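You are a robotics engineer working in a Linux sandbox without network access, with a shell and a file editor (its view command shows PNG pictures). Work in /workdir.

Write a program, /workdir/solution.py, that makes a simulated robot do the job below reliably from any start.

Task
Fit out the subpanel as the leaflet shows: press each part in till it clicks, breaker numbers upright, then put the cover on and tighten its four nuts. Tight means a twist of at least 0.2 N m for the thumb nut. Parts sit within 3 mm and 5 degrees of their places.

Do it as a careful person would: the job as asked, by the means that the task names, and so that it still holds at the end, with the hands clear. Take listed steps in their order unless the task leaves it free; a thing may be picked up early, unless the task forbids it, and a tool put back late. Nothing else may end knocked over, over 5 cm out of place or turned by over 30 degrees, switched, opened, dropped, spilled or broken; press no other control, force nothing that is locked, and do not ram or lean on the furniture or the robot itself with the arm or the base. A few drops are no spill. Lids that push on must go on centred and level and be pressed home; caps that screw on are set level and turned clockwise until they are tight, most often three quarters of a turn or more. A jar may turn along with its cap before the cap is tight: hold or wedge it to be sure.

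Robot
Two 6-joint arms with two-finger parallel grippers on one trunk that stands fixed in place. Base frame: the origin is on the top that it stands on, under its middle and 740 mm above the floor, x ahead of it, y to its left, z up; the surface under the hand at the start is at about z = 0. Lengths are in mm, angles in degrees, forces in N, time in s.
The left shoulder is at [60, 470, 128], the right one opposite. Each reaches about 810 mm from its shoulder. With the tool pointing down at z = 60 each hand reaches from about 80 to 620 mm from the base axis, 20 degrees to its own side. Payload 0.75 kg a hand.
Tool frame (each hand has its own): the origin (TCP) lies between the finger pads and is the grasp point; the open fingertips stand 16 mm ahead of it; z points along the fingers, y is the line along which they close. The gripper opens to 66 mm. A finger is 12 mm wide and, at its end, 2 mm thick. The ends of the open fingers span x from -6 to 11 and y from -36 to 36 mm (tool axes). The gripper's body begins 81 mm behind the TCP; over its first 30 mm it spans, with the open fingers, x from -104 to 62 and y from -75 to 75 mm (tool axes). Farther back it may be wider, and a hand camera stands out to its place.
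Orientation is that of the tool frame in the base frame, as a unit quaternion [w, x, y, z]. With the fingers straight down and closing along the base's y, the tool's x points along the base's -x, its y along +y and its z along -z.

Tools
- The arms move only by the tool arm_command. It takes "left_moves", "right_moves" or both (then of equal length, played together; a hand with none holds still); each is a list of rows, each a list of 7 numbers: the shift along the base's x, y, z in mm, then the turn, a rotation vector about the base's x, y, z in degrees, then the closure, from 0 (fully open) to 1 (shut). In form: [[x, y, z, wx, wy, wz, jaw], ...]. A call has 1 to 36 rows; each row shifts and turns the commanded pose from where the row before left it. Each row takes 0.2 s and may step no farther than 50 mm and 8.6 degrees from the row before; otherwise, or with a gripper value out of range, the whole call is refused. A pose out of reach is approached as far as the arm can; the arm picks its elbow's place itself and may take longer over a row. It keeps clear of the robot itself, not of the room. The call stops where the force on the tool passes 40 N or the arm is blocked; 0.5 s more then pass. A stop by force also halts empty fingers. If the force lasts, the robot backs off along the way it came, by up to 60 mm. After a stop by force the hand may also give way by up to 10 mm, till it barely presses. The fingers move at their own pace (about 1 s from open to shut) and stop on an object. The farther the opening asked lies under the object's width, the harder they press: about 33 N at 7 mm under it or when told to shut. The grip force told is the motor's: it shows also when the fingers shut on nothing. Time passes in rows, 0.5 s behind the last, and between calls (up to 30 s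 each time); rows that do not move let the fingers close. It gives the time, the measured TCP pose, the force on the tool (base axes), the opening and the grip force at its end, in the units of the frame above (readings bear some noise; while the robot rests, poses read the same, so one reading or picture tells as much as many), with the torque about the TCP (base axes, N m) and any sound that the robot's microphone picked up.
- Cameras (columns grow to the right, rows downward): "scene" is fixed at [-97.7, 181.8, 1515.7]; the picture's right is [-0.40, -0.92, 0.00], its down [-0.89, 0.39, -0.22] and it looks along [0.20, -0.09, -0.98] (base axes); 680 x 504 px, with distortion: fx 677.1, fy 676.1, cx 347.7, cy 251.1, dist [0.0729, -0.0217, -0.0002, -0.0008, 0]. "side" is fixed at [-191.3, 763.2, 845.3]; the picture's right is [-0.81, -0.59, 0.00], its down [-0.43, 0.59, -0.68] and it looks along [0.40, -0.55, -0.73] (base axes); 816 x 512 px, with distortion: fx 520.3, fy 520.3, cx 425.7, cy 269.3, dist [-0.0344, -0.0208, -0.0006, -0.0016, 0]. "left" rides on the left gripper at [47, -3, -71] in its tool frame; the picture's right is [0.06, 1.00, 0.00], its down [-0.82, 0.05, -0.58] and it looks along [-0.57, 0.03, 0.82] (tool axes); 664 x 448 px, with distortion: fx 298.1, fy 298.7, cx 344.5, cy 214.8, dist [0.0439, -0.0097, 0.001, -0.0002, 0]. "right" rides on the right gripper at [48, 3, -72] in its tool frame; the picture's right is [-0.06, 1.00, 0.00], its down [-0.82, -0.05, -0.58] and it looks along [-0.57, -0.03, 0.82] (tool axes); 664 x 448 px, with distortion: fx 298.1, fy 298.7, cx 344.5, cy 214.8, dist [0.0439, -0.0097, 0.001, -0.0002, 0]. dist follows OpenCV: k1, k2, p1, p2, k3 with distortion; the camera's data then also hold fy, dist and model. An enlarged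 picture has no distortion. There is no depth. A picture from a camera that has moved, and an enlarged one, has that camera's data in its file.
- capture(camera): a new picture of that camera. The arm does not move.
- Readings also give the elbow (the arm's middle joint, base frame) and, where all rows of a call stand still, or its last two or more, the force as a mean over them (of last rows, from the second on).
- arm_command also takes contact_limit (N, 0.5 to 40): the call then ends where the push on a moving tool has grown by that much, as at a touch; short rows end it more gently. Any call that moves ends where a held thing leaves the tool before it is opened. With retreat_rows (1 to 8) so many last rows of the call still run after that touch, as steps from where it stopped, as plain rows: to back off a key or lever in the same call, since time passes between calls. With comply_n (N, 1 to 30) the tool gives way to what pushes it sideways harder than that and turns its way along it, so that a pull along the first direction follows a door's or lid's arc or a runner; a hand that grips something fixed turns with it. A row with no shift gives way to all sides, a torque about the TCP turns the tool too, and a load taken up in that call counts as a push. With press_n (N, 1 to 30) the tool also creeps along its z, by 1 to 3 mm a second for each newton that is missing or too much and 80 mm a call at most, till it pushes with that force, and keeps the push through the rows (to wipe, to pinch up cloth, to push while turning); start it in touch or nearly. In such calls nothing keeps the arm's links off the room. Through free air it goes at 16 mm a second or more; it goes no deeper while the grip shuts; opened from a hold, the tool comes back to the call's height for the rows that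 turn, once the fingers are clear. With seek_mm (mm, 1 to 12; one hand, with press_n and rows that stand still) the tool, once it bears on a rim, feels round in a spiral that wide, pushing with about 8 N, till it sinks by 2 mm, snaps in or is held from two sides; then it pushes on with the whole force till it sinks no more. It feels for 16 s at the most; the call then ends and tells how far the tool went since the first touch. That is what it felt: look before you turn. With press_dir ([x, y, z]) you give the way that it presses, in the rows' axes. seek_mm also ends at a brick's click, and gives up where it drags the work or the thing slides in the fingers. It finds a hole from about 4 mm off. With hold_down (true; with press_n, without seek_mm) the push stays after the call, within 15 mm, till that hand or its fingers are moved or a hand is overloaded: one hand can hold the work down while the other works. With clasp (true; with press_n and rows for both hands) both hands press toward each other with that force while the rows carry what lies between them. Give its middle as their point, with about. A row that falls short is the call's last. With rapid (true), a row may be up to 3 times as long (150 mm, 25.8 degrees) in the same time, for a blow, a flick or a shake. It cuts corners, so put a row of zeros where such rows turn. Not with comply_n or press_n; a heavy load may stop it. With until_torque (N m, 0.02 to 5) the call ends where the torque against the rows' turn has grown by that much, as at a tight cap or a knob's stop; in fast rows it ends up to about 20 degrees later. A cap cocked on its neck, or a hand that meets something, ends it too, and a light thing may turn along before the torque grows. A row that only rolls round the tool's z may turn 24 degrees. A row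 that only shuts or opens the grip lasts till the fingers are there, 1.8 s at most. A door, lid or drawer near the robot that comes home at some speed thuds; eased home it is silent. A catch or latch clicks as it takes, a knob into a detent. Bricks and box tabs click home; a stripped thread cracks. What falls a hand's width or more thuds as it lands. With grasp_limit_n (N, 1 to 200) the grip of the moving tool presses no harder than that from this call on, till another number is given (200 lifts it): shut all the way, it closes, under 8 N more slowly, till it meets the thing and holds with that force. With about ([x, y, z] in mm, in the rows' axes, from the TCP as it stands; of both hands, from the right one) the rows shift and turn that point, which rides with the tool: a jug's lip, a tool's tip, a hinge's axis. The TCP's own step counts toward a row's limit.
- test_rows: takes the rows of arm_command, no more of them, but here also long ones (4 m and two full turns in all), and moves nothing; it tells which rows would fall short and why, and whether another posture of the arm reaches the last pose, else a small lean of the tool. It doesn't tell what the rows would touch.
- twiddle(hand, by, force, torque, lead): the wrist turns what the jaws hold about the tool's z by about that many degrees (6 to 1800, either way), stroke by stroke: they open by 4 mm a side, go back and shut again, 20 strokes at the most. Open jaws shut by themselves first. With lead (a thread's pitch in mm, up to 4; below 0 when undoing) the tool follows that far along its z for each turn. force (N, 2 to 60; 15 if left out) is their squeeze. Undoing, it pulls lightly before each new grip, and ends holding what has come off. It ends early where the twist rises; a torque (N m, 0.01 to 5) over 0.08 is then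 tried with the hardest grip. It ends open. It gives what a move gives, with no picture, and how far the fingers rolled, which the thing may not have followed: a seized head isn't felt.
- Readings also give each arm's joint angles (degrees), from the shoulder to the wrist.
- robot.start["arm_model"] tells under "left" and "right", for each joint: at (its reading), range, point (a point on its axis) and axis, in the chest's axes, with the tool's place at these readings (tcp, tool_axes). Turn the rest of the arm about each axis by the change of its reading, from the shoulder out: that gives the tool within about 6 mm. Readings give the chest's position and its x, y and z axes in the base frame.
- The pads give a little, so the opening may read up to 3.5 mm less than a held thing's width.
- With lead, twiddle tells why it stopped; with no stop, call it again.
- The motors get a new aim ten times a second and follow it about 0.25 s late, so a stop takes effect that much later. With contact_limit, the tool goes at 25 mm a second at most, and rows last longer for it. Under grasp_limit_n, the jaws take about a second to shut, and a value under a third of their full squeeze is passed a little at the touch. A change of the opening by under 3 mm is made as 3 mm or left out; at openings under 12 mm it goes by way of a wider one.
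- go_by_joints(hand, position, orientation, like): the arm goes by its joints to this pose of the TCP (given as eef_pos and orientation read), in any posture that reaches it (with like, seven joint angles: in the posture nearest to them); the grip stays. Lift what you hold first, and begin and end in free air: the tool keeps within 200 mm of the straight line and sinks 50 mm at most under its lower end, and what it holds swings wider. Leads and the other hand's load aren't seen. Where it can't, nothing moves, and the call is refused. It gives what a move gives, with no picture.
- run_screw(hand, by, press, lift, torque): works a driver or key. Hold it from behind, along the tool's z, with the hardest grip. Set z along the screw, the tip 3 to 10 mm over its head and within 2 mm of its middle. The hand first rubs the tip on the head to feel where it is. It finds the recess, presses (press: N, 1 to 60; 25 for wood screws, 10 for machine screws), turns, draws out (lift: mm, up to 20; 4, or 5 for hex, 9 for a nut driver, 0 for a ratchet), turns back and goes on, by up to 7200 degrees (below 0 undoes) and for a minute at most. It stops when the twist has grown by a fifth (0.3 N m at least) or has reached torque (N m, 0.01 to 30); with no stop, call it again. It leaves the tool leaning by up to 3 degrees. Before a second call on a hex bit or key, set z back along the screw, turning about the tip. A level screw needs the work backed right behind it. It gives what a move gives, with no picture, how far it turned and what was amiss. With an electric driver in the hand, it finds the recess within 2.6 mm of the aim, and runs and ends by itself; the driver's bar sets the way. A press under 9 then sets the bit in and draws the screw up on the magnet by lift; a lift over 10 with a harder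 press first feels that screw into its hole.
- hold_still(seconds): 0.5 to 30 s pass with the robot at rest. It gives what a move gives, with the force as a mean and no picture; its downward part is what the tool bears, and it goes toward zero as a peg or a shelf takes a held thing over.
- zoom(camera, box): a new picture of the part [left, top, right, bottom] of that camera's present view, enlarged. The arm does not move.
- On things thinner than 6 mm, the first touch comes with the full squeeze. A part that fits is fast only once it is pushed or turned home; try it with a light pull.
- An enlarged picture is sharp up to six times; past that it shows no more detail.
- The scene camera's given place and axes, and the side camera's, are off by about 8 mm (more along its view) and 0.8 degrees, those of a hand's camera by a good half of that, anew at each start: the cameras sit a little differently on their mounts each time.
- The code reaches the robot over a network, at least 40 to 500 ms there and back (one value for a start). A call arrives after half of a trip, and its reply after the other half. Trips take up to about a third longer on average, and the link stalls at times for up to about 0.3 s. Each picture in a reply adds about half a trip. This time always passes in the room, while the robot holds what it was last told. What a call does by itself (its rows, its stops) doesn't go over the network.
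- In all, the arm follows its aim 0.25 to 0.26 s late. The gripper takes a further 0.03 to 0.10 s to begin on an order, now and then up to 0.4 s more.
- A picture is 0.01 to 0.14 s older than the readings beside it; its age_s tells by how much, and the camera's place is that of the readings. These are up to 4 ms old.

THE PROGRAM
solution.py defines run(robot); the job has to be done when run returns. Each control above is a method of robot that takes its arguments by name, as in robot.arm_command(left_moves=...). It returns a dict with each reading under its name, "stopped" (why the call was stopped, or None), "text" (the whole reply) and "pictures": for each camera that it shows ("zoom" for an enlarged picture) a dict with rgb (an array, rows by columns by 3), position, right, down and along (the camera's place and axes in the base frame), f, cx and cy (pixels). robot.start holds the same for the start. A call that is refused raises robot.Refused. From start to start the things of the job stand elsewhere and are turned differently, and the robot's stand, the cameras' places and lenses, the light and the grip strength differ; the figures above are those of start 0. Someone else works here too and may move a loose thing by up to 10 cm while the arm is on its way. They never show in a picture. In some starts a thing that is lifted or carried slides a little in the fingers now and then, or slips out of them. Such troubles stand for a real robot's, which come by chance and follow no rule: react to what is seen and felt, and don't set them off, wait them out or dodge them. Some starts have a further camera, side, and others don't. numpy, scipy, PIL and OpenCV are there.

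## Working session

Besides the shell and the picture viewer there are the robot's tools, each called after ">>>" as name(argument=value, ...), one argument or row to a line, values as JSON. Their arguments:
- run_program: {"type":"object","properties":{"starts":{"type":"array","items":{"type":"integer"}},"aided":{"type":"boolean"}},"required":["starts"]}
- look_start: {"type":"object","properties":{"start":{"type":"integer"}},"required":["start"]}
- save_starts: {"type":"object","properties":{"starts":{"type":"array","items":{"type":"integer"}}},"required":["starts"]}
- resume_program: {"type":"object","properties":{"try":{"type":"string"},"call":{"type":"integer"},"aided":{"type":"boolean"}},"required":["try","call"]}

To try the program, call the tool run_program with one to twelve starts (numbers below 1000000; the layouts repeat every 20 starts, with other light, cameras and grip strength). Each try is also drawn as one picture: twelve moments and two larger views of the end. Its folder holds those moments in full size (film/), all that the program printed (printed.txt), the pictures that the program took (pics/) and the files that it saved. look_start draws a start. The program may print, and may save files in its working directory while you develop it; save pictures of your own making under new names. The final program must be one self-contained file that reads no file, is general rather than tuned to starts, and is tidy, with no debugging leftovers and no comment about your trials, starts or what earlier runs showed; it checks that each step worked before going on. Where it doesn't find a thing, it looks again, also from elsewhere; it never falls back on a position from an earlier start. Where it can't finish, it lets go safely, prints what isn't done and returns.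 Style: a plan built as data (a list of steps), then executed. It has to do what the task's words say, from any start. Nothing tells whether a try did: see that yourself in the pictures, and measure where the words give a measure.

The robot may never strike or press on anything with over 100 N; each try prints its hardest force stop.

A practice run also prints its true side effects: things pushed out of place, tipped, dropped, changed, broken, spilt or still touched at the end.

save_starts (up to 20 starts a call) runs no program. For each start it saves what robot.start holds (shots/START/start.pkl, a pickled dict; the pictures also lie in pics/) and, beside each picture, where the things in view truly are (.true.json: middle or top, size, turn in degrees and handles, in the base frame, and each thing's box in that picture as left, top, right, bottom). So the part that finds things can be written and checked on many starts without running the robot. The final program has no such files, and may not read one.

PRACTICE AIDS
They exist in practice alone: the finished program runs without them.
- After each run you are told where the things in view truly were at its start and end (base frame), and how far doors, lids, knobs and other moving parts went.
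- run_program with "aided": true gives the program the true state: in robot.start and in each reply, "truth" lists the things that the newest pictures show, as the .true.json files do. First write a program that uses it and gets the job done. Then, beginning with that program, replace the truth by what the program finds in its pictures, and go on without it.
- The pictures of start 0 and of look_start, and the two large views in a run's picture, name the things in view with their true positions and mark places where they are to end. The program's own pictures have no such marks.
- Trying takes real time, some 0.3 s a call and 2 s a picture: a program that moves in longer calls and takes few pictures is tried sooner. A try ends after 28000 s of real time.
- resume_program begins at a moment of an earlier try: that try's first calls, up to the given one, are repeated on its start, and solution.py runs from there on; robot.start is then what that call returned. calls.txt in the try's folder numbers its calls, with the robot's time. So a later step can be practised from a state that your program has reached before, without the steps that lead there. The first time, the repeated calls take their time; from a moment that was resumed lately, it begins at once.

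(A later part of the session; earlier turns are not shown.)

```bash
cd /workdir; grep -hv 'settle' runs/023*/log.txt | cut -c1-160 | head -150
```

```text
#69 restored /workdir/runs/020_start0/ck_69.pkl 0.1
#69 checkpoint thumb nut 1
#69 route thumb nut left True tilt 0.26 0.75 1.89 [546.01 526.06 -85.65] [ 184.48  233.62 -150.04]
#71 spot thumb nut 0.86 0.91 [-1.01 -0.75  0.16 -0.    0.   -2.14]
#74 gripped thumb nut 23.7 [-0.08  0.06  1.52  0.32  0.14  0.24]
#75 standing 0.57 [-0.27 -1.22 -0.01 -0.   -0.    0.  ] [-0.04  0.7  -0.81  1.07 -0.11 -0.  ]
#77 hold thumb nut 0.69 1.83 [-0.02 -0.87  0.74 -4.78 -0.09 -0.01]
#83 lower 4 [ 1.9  -2.7  12.44 -0.51 -0.2   0.13] [-0.97  1.14  8.29]
#84 lower 6 [ 1.92 -2.82 12.42 -0.56 -0.22  0.12] [-0.84  1.95 11.87]
#85 lower 8 [ 1.99 -2.98 12.45 -0.5  -0.18  0.13] [-0.32  0.67 11.83]
#88 hold thumb nut 0.83 0.69 [ 0.01  0.    0.16 -1.71 -0.08 -0.  ]
#92 lower 4 [-0.34  1.13  8.37  0.35  0.05  0.13] [ 0.73 -1.62  1.96]
#93 lower 6 [-0.42  1.19  8.35  0.26  0.02  0.14] [-0.11  0.39 11.41]
#94 lower 8 [-0.42  1.19  8.35  0.26  0.02  0.14] [ 0.69 -1.1  11.09]
#97 pull 0.04 [-0.35 -1.81 -4.52]
#98 spins 0 300
#101 nut 0.8 [-0.24 -0.6   7.05] hand [-0.4  -1.3   8.47]
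#103 stroke 0 6.01 0 None 0.04 25.0
#106 nut 0.77 [-0.12 -0.55  5.66] hand [-0.33 -0.83  6.68]
#108 stroke 1 4.62 0 None 0.08 24.8
#111 nut 0.72 [-0.09 -0.59  4.75] hand [-0.06 -0.67  4.79]
#113 stroke 2 3.71 0 None 0.01 23.4
#116 nut 0.65 [-0.11 -0.49  3.51] hand [ 0.45 -0.76  4.26]
#118 stroke 3 2.47 0 None 0.02 25.0
#121 nut 0.72 [ 0.05 -0.59  2.72] hand [1.69 0.36 2.04]
#123 stroke 4 1.67 0 None 0.07 25.1
#126 nut 0.62 [-0.09 -0.53  1.52] hand [ 0.1  -0.5   0.55]
#128 stroke 5 0.48 0 None 0.05 23.4
#131 nut 0.7 [-0.03 -0.69  1.2 ] hand [ 0.14  0.49 -0.07]
#133 >> arm_command stopped in row 12 (left hand): the torque grew by the amount asked; the commanded pose is now the measured one ['stopped in row 12 (left han
#133 stroke 6 0.49 96.48 stopped in row 12 (left hand): the torque grew by the amount asked; the commanded pose is now the measured one -0.05 25.0
#137 nut 0.6 [ 0.02 -0.32 -0.42] hand [-1.7  -4.49  5.57]
#141 twist 0.02 142.11 -1.2 23.7
#142 twist 0.04 141.38 -1.37 23.5
#143 twist 0.08 140.81 -1.7 23.5
#144 twist 0.07 140.17 -1.97 23.5
#145 twist 0.06 138.88 -1.58 23.5
#146 twist 0.1 138.21 -1.8 23.5
#147 twist 0.08 137.56 -2.06 23.5
#148 twist 0.07 136.19 -1.59 23.5
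#149 twist 0.08 135.5 -1.8 23.5
#150 twist 0.08 134.7 -1.89 23.5
#151 >> arm_command stopped in row 3 (left hand): the held thing left the tool; the commanded pose is now the measured one ['stopped in row 3 (left hand): the h
#151 stroke 7 -0.42 246.66 stopped in row 3 (left hand): the held thing left the tool; the commanded pose is now the measured one -0.04 0.0
#155 nut 0.62 [-0.19 -0.25 -0.43] hand [ 4.22 -6.6   6.93]
#159 twist 0.02 142.29 -1.73 24.6
#160 twist -0.01 141.39 -1.72 24.4
#161 twist 0.0 140.49 -1.72 24.4
#162 twist -0.06 139.01 -1.14 23.5
#163 twist 0.05 138.91 -1.95 23.5
#164 twist 0.03 138.18 -2.11 23.5
#165 twist 0.05 136.99 -1.83 23.5
#166 twist 0.04 135.69 -1.42 23.5
#167 twist 0.05 134.98 -1.61 23.5
#168 twist 0.04 133.51 -1.04 23.5
#169 >> arm_command stopped in row 5 (left hand): the torque grew by the amount asked; the commanded pose is now the measured one ['stopped in row 5 (left hand)
#169 stroke 8 -0.43 241.23 stopped in row 5 (left hand): the torque grew by the amount asked; the commanded pose is now the measured one -0.18 23.8
#173 nut 0.63 [ 0.15 -0.69 -0.01] hand [ 4.54  2.75 -0.61]
#177 twist 0.12 143.51 -3.21 25.1
#178 twist 0.12 142.3 -2.9 25.0
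#179 twist 0.1 141.18 -2.68 25.0
#180 twist 0.09 141.17 -3.57 25.0
#181 twist 0.04 139.21 -2.5 24.8
#182 twist 0.1 139.02 -3.21 24.7
#183 twist 0.05 138.2 -3.3 24.7
#184 twist 0.05 136.86 -2.86 24.4
#185 twist -0.01 135.7 -2.6 24.4
#186 twist 0.02 135.16 -2.96 24.3
#187 >> arm_command stopped in row 3 (left hand): the torque grew by the amount asked; the commanded pose is now the measured one ['stopped in row 3 (left hand)
#187 stroke 9 -0.01 284.42 stopped in row 3 (left hand): the torque grew by the amount asked; the commanded pose is now the measured one -0.14 23.7
#191 nut 0.72 [-0.03 -0.75  0.12] hand [1.   1.28 0.15]
#193 twist 0.05 141.41 -1.11 25.0
#194 twist 0.11 140.79 -1.39 25.0
#195 twist 0.08 139.61 -1.11 24.8
#196 twist 0.09 138.68 -1.08 24.8
#197 twist 0.04 137.2 -0.5 24.7
#198 twist 0.07 137.08 -1.28 24.6
#199 twist 0.02 136.37 -1.47 24.6
#200 twist 0.02 134.77 -0.77 24.4
#201 twist -0.01 134.2 -1.09 24.3
#202 twist -0.01 133.08 -0.88 24.2
#203 >> arm_command stopped in row 3 (left hand): the torque grew by the amount asked; the commanded pose is now the measured one ['stopped in row 3 (left hand)
#203 stroke 10 0.11 284.59 stopped in row 3 (left hand): the torque grew by the amount asked; the commanded pose is now the measured one -0.18 23.7
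#207 nut 0.61 [-0.13 -0.29 -0.52] hand [-3.76 -6.15  0.26]
#211 twist 0.04 142.09 -2.09 25.0
#212 twist 0.1 141.01 -1.91 25.0
#213 twist 0.1 140.38 -2.18 25.0
#214 twist 0.06 139.17 -1.87 24.8
#215 twist 0.08 138.61 -2.22 24.7
#216 twist 0.05 137.51 -2.01 24.6
#217 twist 0.12 136.51 -1.92 24.4
#218 twist -0.04 135.69 -1.99 24.3
#219 twist -0.1 134.4 -1.6 24.1
#220 twist -0.05 133.41 -1.52 23.9
#221 >> arm_command stopped in row 3 (left hand): the torque grew by the amount asked; the commanded pose is now the measured one ['stopped in row 3 (left hand)
#221 stroke 11 -0.52 282.57 stopped in row 3 (left hand): the torque grew by the amount asked; the commanded pose is now the measured one -0.47 19.9
#222 FAILED thumb nut 1 the thumb nut does not get tight
#222 checkpoint failed
#240 stock double breaker [(np.float64(0.72), [316.4, -277.3, 1.6])]
#240 stock red breaker [(np.float64(0.84), [92.9, -225.6, 33.8]), (np.float64(0.84), [207.5, -271.0, 19.3]), (np.float64(0.8), [194.0, -182.2, -30.0])]
#240 stock blue breaker [(np.float64(0.88), [329.0, -182.4, -9.8]), (np.float64(0.85), [280.5, -114.2, -0.4])]
#240 stock yellow breaker [(np.float64(0.7), [152.6, -109.9, 6.4])]
#240 stock ground bar [(np.float64(0.47), [292.8, -378.4, 61.9])]
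#240 stock bushing [(np.float64(0.95), [500.7, -80.3, 0.4]), (np.float64(0.94), [358.8, -99.7, 0.0]), (np.float64(0.93), [442.4, -203.8, 0.0])]
#240 stock lug cover [(np.float64(0.87), [495.2, -261.3, 0.1]), (np.float64(0.82), [438.3, -294.0, -3.4])]
#240 stock neutral bar [(np.float64(0.72), [177.8, -375.0, 109.7])]
#240 stock thumb nut [(np.float64(0.89), [457.7, 330.6, 1.1]), (np.float64(0.85), [455.1, 471.5, 6.3]), (np.float64(0.76), [464.7, 426.3, 3.8])]
#242 nut 0.51 [ 0.58 -0.14  1.16] hand [ 6.86 13.49 39.98]
#243 spins 0 300
#246 nut 0.79 [-0.71  0.17 -0.79] hand [-30.68 -11.56   6.36]
#249 FAILED thumb nut 1 the fingers missed the thumb nut
#249 checkpoint failed
#267 stock double breaker [(np.float64(0.72), [316.4, -277.3, 1.7])]
#267 stock red breaker [(np.float64(0.85), [92.8, -225.6, 33.8]), (np.float64(0.82), [207.5, -271.0, 19.3]), (np.float64(0.81), [194.0, -182.2, -30.0])]
#267 stock blue breaker [(np.float64(0.88), [329.0, -182.3, -9.7]), (np.float64(0.84), [280.4, -114.2, -0.4])]
#267 stock yellow breaker [(np.float64(0.7), [152.6, -109.9, 6.4])]
#267 stock ground bar [(np.float64(0.47), [292.8, -378.5, 61.8])]
#267 stock bushing [(np.float64(0.95), [500.7, -80.2, 1.1]), (np.float64(0.94), [358.8, -99.7, 0.1]), (np.float64(0.94), [442.4, -203.8, -0.0])]
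#267 stock lug cover [(np.float64(0.84), [495.2, -261.3, 0.1]), (np.float64(0.83), [438.3, -293.9, -3.3])]
#267 stock neutral bar [(np.float64(0.72), [177.8, -374.9, 109.7])]
#267 stock thumb nut [(np.float64(0.89), [457.8, 330.7, 1.5]), (np.float64(0.82), [455.2, 471.5, 3.6]), (np.float64(0.76), [464.6, 426.3, 4.2])]
#269 nut 0.54 [ 0.49 -0.29  1.29] hand [ 7.59 15.86 40.27]
#270 spins 0 300
#273 nut 0.66 [-0.04 -0.59  0.48] hand [ 4.66 12.6   2.2 ]
#277 twist 0.0 141.87 -1.57 23.8
#278 twist 0.0 141.0 -1.6 23.7
#279 twist 0.02 140.29 -1.78 23.7
#280 twist 0.09 139.28 -1.67 23.5
#281 twist 0.13 138.6 -1.9 23.5
#282 twist 0.16 137.61 -1.81 23.5
#283 twist 0.18 137.17 -2.26 23.4
#284 twist 0.22 136.38 -2.38 23.4
#285 twist 0.23 135.17 -2.06 23.4
#286 twist 0.25 134.39 -2.18 23.4
#287 >> arm_command stopped in row 3 (left hand): the held thing left the tool; the commanded pose is now the measured one ['stopped in row 3 (left hand): the h
#287 stroke 0 0.4 252.41 stopped in row 3 (left hand): the held thing left the tool; the commanded pose is now the measured one 0.02 0.0
#291 nut 0.67 [-0.14 -0.34 -0.35] hand [-6.57 -0.19 -0.87]
#295 twist 0.05 141.91 -1.9 23.5
#296 twist 0.13 140.79 -1.68 23.4
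#297 twist 0.17 140.7 -2.49 23.4
#298 twist 0.19 139.18 -1.87 23.4
#299 twist 0.22 138.19 -1.78 23.4
#300 twist 0.24 137.68 -2.17 23.4
#301 twist 0.27 137.1 -2.49 23.4
#302 twist 0.34 135.68 -1.97 23.4
#303 twist 0.32 135.28 -2.47 23.4
#304 twist 0.3 134.69 -2.78 23.4
#305 >> arm_command stopped in row 3 (left hand): the torque grew by the amount asked; the commanded pose is now the measured one ['stopped in row 3 (left hand)
#305 stroke 1 -0.35 282.62 stopped in row 3 (left hand): the torque grew by the amount asked; the commanded pose is now the measured one -0.2 23.7
#309 nut 0.66 [ 0.08 -0.38 -0.52] hand [-6.99 -6.36  1.13]
```

```bash
cd /workdir && wc -l src/*.py dev/*.py && cat src/d_arm.py
```

```text
    13 src/a0_head.py
   322 src/a_geo.py
   107 src/b_models.py
     5 src/build.py
   128 src/c_find.py
   321 src/d_arm.py
   544 src/e_job.py
    39 src/z_plan.py
    20 dev/base.py
    13 dev/cal2.py
    24 dev/cal_fing.py
    21 dev/cal_kin.py
    41 dev/cal_kin2.py
    22 dev/cal_panel.py
    31 dev/cal_parts.py
    13 dev/dbg.py
   292 dev/geo.py
    60 dev/harness.py
    34 dev/kin.py
    21 dev/main.py
   119 dev/models.py
    16 dev/plot.py
    16 dev/showq.py
  1478 dev/sol.py
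    31 dev/t_col.py
    21 dev/t_find.py
    34 dev/t_lead.py
    10 dev/t_lead2.py
    15 dev/t_route.py
    22 dev/t_stiff.py
    32 dev/vis.py
  3865 total


# ---------------------------------------------------------------- the arms

DOWN = pose(rotation=np.diag([-1.0, 1.0, -1.0]))
OPEN, TIP = 66.0, 16.0
FINGER = (48, 48, 50)
STIFFNESS = np.array([1.4, 4.7, 4.4, 0.9, 1.3, 0.42])  # N m for a degree by which a joint trails its command


def finger_section(z, opening, side):
    """The four corners of a finger's cross-section at z along the tool."""
    back = TIP - z
    return [(x, side * (opening / 2 + 0.078 * back + y), z)
            for y in (0, min(1.5 + 0.274 * back, 22)) for x in (-1.4 - 0.319 * back, 8.5 + 0.226 * back + 7 * (z < -43))]


@lru_cache(64)
def finger_shape(opening):
    spans = ((TIP, -28, 1), (-28, -40, 0), (-40, -46, 0), (-46, -70, 0))
    return Shape([(np.array(finger_section(a, opening, side) + finger_section(b, opening, side)), FINGER, weight)
                  for side in (1, -1) for a, b, weight in spans], spacing=2.0)


@lru_cache(64)
def hand_points(opening):
    """Points on the outside of the fingers, the camera and the gripper's body, in the tool frame."""
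    sections = np.array([finger_section(z, opening, side) for z in np.r_[TIP:-75:-7] for side in (1, -1)])
    fingers = np.vstack([sections.reshape(-1, 3), (sections[:, 0::2] + sections[:, 1::2]).reshape(-1, 3) / 2])
    body = np.mgrid[-100:58:5j, -71:71:5j, -77:-170:3j].reshape(3, -1).T
    return np.vstack([fingers, body, [(60, y, -62) for y in (-20, 0, 20)]])


class Chain:
    """The kinematics of one arm."""

    STRETCH = 598.0

    def __init__(self, model, chest):
        self.real = [j for j, axis in enumerate(model["axis"]) if np.any(axis)]
        self.axes, self.points = unit(np.array(model["axis"])[self.real]), np.array(model["point"])[self.real]
        self.rest, self.range = np.array(model["at"])[self.real], np.array(model["range"])[self.real]
        self.chest, self.tool = chest, pose(model["tcp"], square(model["tool_axes"]))
        self.shoulder, self.wrist = apply(chest, self.points[1]), apply(inv(self.tool), self.points[4])

    def forward(self, q):
        """The tool's pose, and how it shifts and turns for a degree of each joint."""
        T, axes, points = self.chest, [], []
        turns = Rotation.from_rotvec(self.axes * (q - self.rest)[:, None], degrees=True).as_matrix()
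        for axis, point, R in zip(self.axes, self.points, turns):
            axes.append(T[:3, :3] @ axis)
            points.append(apply(T, point))
            T = T @ pose(point - R @ point, R)
        T = T @ self.tool
        return T, np.c_[np.radians(np.cross(axes, T[:3, 3] - np.array(points))), axes].T

    def solve(self, goal, q):
        for _ in range(20):
            T, J = self.forward(q)
            miss = gap(T, goal)
            if np.abs(miss).max() < 0.005:
                break
            step = np.linalg.solve(J.T @ J + 1e-3 * np.eye(6), J.T @ miss)
            q = q + step * min(1, 25 / np.abs(step).max())
        return q

    def span(self, goal):
        return np.linalg.norm(apply(goal, self.wrist) - self.shoulder)

    def joints(self, goal):
        """Joint angles for a pose with the elbow up, or None if it is out of reach."""
        if not 170 < self.span(goal) <= self.STRETCH:
            return None
        now, then = self.points[4] - self.points[1], apply(goal, self.wrist) - self.shoulder
        swing = np.degrees(np.arctan2(then[1], then[0]) - np.arctan2(now[1], now[0])) * self.axes[0, 2]
        q = np.array([self.rest[0] + swing, 20, 80, 0, 80, 0])
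        T, J = self.forward(q)
        q[5] = gap(T, goal)[3:] @ J[3:, 5]
        q = (self.solve(goal, q) + 180) % 360 - 180
        inside = np.all(q > self.range[:, 0] + 4) and np.all(q < self.range[:, 1] - 4) and abs(q[3]) < 90
        return q if inside and np.abs(gap(self.forward(q)[0], goal)).max() < 0.1 else None

    def leaned(self, goal, most=50):
        """The pose, with the wrist leaning back to the shoulder as far as it has to for the arm to reach."""
        across = unit(np.cross(goal[:3, 3] - self.shoulder, (0, 0, 1)))
        leans = [pose(goal[:3, 3], turn(across * a) @ goal[:3, :3]) for a in np.arange(0, most, 0.5)]
        return next((T for T in leans if self.span(T) <= self.STRETCH), leans[-1])


class Failed(Exception):
    """A move or a step did not work."""


class Arm:
    """One arm. Its true joint angles are its readings plus offsets. Friction keeps each joint behind its
    command by a lead of sag + drag while it moves up and sag - drag while it moves down; both are learnt."""

    def __init__(self, robot, side):
        start = robot.start
        self.robot, self.side, self.sign = robot, side, 1 if side == "left" else -1
        self.chain = Chain(start["arm_model"][side], pose(start["chest position"], square(start["chest axes"])))
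        self.q, self.opening, self.jaw = self.chain.rest, start[side + "_grip_width"], OPEN
        self.offsets, self.base = np.zeros(6), np.eye(4)
        self.told_mount = inv(self.chain.forward(self.q)[0]) @ Picture(start["pictures"][side]).place
        self.mount = self.told_mount
        self.aim, self.reply, self.clicks, self.holding = self.q, start, 0, 0.0
        self.leads = np.array([[0, 0.25], [-0.95, 0.6], [-0.5, 0.45], [0, 0.1], [0, 0.15], [0, 0.25]], float)
        self.doubt = np.tile(np.diag([0.3, 0.1]) ** 2, (6, 1, 1))

    def placed(self, q):
        """The true pose of the tool at these readings."""
        return self.base @ self.chain.forward(q + self.offsets)[0]

    @property
    def tool(self):
        return self.placed(self.q)

    def joints(self, goal):
        """The readings at which the tool truly has this pose, or None."""
        q = self.chain.joints(inv(self.base) @ goal)
        return None if q is None else q - self.offsets

    def leaned(self, goal):
        return self.base @ self.chain.leaned(inv(self.base) @ goal)

    def load(self, q):
        """Sag and drag of the shoulder grow with the reach."""
        return np.array([1, abs(self.chain.forward(q)[1][2, 1]) / 7, 1, 1, 1, 1])

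    def lead(self, q, direction=0):
        return self.load(q) * (self.leads[:, 0] + self.leads[:, 1] * direction)

    def rates(self, point):
        """How a point that rides with the tool shifts and turns for a degree of each joint."""
        J = self.chain.forward(self.q + self.offsets)[1]
        J[:3] += np.radians(np.cross(J[3:].T, self.tool[:3, :3] @ point)).T
        return J

    @property
    def force(self):
        return np.array(self.reply.get(self.side + "_mean force", self.reply[self.side + "_force"]))

    def read(self, reply):
        self.reply, self.opening = reply, reply[self.side + "_grip_width"]
        self.clicks += any(line.startswith("heard") and "snap" in line for line in reply["text"].splitlines())
        w, x, y, z = reply[self.side + "_orientation"]
        told = pose(reply[self.side + "_eef_pos"], Rotation.from_quat((x, y, z, w)).as_matrix())
        q = np.array(reply[self.side + "_joint angles"])[self.chain.real]
        T, J = self.chain.forward(q)
        self.q = q + np.linalg.solve(J.T @ J + 2 * np.eye(6), J.T @ gap(T, told))
        return reply

    def look(self):
        picture = Picture(self.robot.capture(camera=self.side)["pictures"][self.side])
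        self.q = self.chain.solve(picture.place @ inv(self.told_mount), self.q)
        picture.place = self.tool @ self.mount
        return picture

    def fingers(self):
        return finger_shape(round(self.opening * 2) / 2), self.tool

    def reset(self, goal):
        """Goes to a pose in free air by a call that also makes the commanded pose known again."""
        q = self.needed(self.leaned(goal))
        self.aim = q + self.lead(q)
        T = self.chain.forward(self.aim)[0]
        x, y, z, w = Rotation.from_matrix(T[:3, :3]).as_quat()
        self.read(self.robot.go_by_joints(hand=self.side, position=T[:3, 3].tolist(), orientation=[w, x, y, z]))

    def send(self, aims, **options):
        """Plays joint commands, one to a row. Returns why the arm stopped short, or None."""
        for first in range(0, len(aims), 36):
            poses = [self.chain.forward(q)[0] for q in [self.aim, *aims[first:first + 36]]]
            rows = [[*map(float, gap(a, b)), 1 - self.jaw / OPEN] for a, b in zip(poses, poses[1:])]
            self.read(self.robot.arm_command(**{self.side + "_moves": rows}, **options))
            self.aim = aims[first:first + 36][-1]
            stopped = self.reply["stopped"]
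            if stopped:
                self.aim = self.q
            if self.holding and self.opening < self.holding - 4:
                self.holding = 0.0
                raise Failed(f"the {self.side} hand lost what it held")
            if stopped:
                return stopped
        return None

    def learn(self, before, asked):
        """Updates sag and drag from where the joints came to rest after a move."""
        moved, lead = self.q - before, (self.aim - self.q) / self.load(self.q)
        wander = 0.04 + np.array([0, 0.012, 0.008, 0, 0.003, 0]) * np.abs(moved[1:3]).sum()
        for j in range(6):
            self.doubt[j] += np.diag([wander[j], 0.4 * wander[j]]) ** 2
            h = np.array([1, np.sign(asked[j])])
            surprise = lead[j] - h @ self.leads[j]
            if h[1] and abs(surprise) < 1.5 and (moved[j] * h[1] > 0.12 or surprise * h[1] > 0):
                gain = self.doubt[j] @ h / (h @ self.doubt[j] @ h + 0.13 ** 2)
                self.leads[j] += gain * surprise
                self.leads[j, 1] = np.clip(self.leads[j, 1], 0.05, 1.5)
                self.doubt[j] -= np.outer(gain, h @ self.doubt[j])

    def follow(self, path, speed=45.0, free=True, **options):
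        """Moves through these readings, at most speed mm a row, and eases into the last.
        free says that nothing should be in the way."""
        before, aims, points = self.q, [], [self.q, *path]
        asked = np.where(np.abs(points[-1] - points[-2]) > 0.05, points[-1] - points[-2], 0)
        held = (asked == 0) & (np.abs(points[-1] - self.q) < 0.05)
        fine = np.vstack([np.linspace(a, b, 7)[1:] for a, b in zip(points, points[1:])])
        fine = np.vstack([self.aim, *(q + np.where(held, self.aim - self.q, self.lead(q, np.sign(asked))) for q in fine)])
        poses = [self.chain.forward(q)[0] for q in fine]
        gaps = np.array([gap(a, b) for a, b in zip(poses, poses[1:])])
        spin = 22 if options.get("rapid") else 7.8
        rows = np.maximum(np.linalg.norm(gaps[:, :3], axis=1) / speed, np.linalg.norm(gaps[:, 3:], axis=1) / spin)
        clock = np.r_[0, np.cumsum(rows + 1e-9)]
        ease = [t for t in clock[-1] - np.array([0.55, 0.15]) if t > 0.1] + [clock[-1]]
        for t in [*np.linspace(0, ease[0], int(np.ceil(ease[0])) + 1)[1:], *ease[1:]]:
            aims.append(np.array([np.interp(t, clock, column) for column in fine.T]))
        stopped = self.send(aims, **options)
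        if free and stopped:
            raise Failed(stopped)
        if free:
            self.learn(before, asked)
        return stopped

    def line(self, start, goal):
        """Readings along a straight line between two poses of about the same turn."""
        way = gap(start, goal)
        shares = np.linspace(0, 1, int(np.linalg.norm(way[:3]) / 30) + 2)[1:]
        poses = [pose(start[:3, 3] + s * way[:3], turn(s * way[3:]) @ start[:3, :3]) for s in shares]
        return [self.needed(self.leaned(T)) for T in poses]

    def needed(self, goal):
        q = self.joints(goal)
        if q is None:
            raise Failed(f"the {self.side} arm can't reach {goal[:3, 3].round()}")
        return q

    def slide(self, goal, **options):
        self.follow(self.line(self.tool, goal), **options)

    def rise(self, by, **options):
        self.slide(shifted(self.tool, 0, 0, by), **options)

    def travel(self, goal, height, speed=45.0, straight=False):
        """Goes up to the height, across and down to the goal. In a wide swing it draws the hand in."""
        here = self.tool
        above = shifted(goal, 0, 0, max(height - goal[2, 3], 0))
        path = self.line(here, shifted(here, 0, 0, height - here[2, 3])) if here[2, 3] < height - 3 else []
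        first, last = path[-1] if path else self.q, self.needed(self.leaned(above))
        ends = np.array([self.placed(first)[:3, 3], self.placed(last)[:3, 3]])
        for share in np.linspace(0, 1, int(np.linalg.norm(ends[1] - ends[0]) / 50) + 2)[1:-1]:
            q = first + share * (last - first)
            T = self.placed(q)
            spot = ends[0] + share * (ends[1] - ends[0])
            out = (spot - self.chain.shoulder) * (1, 1, 0)
            if not straight:
                spot = T[:3, 3] - unit(out) * np.clip(np.linalg.norm(out) - 400, 0, 2 * abs(last[0] - first[0])) \
                    * np.sin(np.pi * share)
            path.append(self.chain.solve(inv(self.base) @ self.leaned(pose(spot, T[:3, :3])), q + self.offsets) - self.offsets)
        self.follow(path + [last] + (self.line(above, goal) if goal[2, 3] < height else []), speed)

    def settle(self, goal, within, point=(0, 0, 0), tries=6):
        """Nudges the joints till a point that rides with the tool is within (shifts and turns) of where the goal
        has it. Joints stick and slip, so each nudge moves only those that are worth the scatter."""
        for attempt in range(tries + 1):
            miss = gap(self.tool @ pose(point), goal @ pose(point)) / within
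            LOG("settle", self.side, miss * within)  #DBG
            if np.abs(miss).max() < 1 or attempt == tries:
                return miss * within
            J, choices = self.rates(point) / np.array(within)[:, None], []
            for chosen in np.array(list(np.ndindex((2,) * 6)), bool)[1:]:
                step = np.zeros(6)
                step[chosen] = np.linalg.lstsq(J[:, chosen], miss, rcond=None)[0]
                scatter = 0.1 + np.maximum(0.2 - np.abs(step), 0) + (0, 0.15 * (step[1] < 0), 0, 0, 0, 0)
                cost = ((miss - J @ step) ** 2).sum() + ((J * scatter)[:, chosen] ** 2).sum() + 0.02 * step @ step
                choices.append((cost, step))
            self.follow([self.q + min(choices, key=lambda choice: choice[0])[1]])

    def push(self, newtons, point, direction=(0, 0, -1)):
        """Presses at a point that rides with the tool, by commanding each joint ahead as far as its share of the
        force bends it. With no force the arm only takes its load off."""
        bend = np.degrees(self.rates(point)[:3].T @ direction) * newtons / 1000 / STIFFNESS
        aim = self.q + self.lead(self.q, np.clip(bend / 0.2, -1, 1)) + bend
        way = gap(self.chain.forward(self.aim)[0], self.chain.forward(aim)[0])
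        return self.send([*np.linspace(self.aim, aim, int(np.linalg.norm(way[:3]) / 8) + 3)[1:], aim, aim, aim])

    def grip(self, opening):
        self.jaw, self.holding = float(np.clip(opening, 0, OPEN)), 0.0
        self.send([self.aim])


def fit_fingers(picture, mount):
    """The hand camera's true place on the gripper, from the open fingers in its picture."""
    told, shape, trials = inv(mount), finger_shape(OPEN), []
    for depth in (-8, 0, 8):
        T = sweep(picture, shape, told @ pose((0, 0, depth)), 40, up=-told[:3, 2], step=3)
        trials.append(fit(picture, shape, pose(T[:3, 3], told[:3, :3]), (5, 5, 5, 0.5, 0.5, 0.5), up=-told[:3, 2],
                          reaches=(20, 14, 8, 5, 3, 3), pivot=mount[:3, 3], prior=told))
    T, score, _ = max(trials, key=lambda trial: trial[1])
    return inv(T), score


def calibrate(arms, views, panel, mounts):
    """Sets the arms' joint offsets and camera mounts so that all views of the panel agree; returns its pose.
    A view is (arm, readings, the panel's pose in the camera's frame, the covariance of that pose)."""
    spread = np.tile([1, 1, 1, 2.5, 1.5, 3, 0.6, 0.6, 0.8, 0.4, 0.4, 0.4, 0.7, 0.7, 1, 0.2, 0.2, 0.01], len(arms))
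    floor = np.diag([0.15, 0.15, 0.15, 0.05, 0.05, 0.04]) ** 2
    weights = [np.linalg.cholesky(np.linalg.inv(0.25 * covariance + floor)).T for *_, covariance in views]

    def misses(x):
        for arm, values, mount in zip(arms, (x[3:] * spread).reshape(len(arms), -1), mounts):
            arm.offsets, arm.mount = values[:6], mount @ nudge(values[6:12])
            arm.base = pose(arm.chain.shoulder) @ nudge(values[12:]) @ pose(-arm.chain.shoulder)
        back = inv(level(*x[:3]))
        return np.concatenate([x[3:], *(weight @ six(back @ arm.placed(q) @ arm.mount @ T)
                                        for (arm, q, T, _), weight in zip(views, weights))])

    x = np.r_[panel[:2, 3], yaw_of(panel), np.zeros(len(spread))]
    x = least_squares(misses, x, loss="soft_l1", f_scale=2, ftol=1e-4, diff_step=None).x
    LOG("calib", x[:3], (x[3:] * spread).reshape(len(arms), -1), np.abs(misses(x)[len(spread):]).reshape(-1, 6).max(1))  #DBG
    misses(x)
    return level(*x[:3])
```

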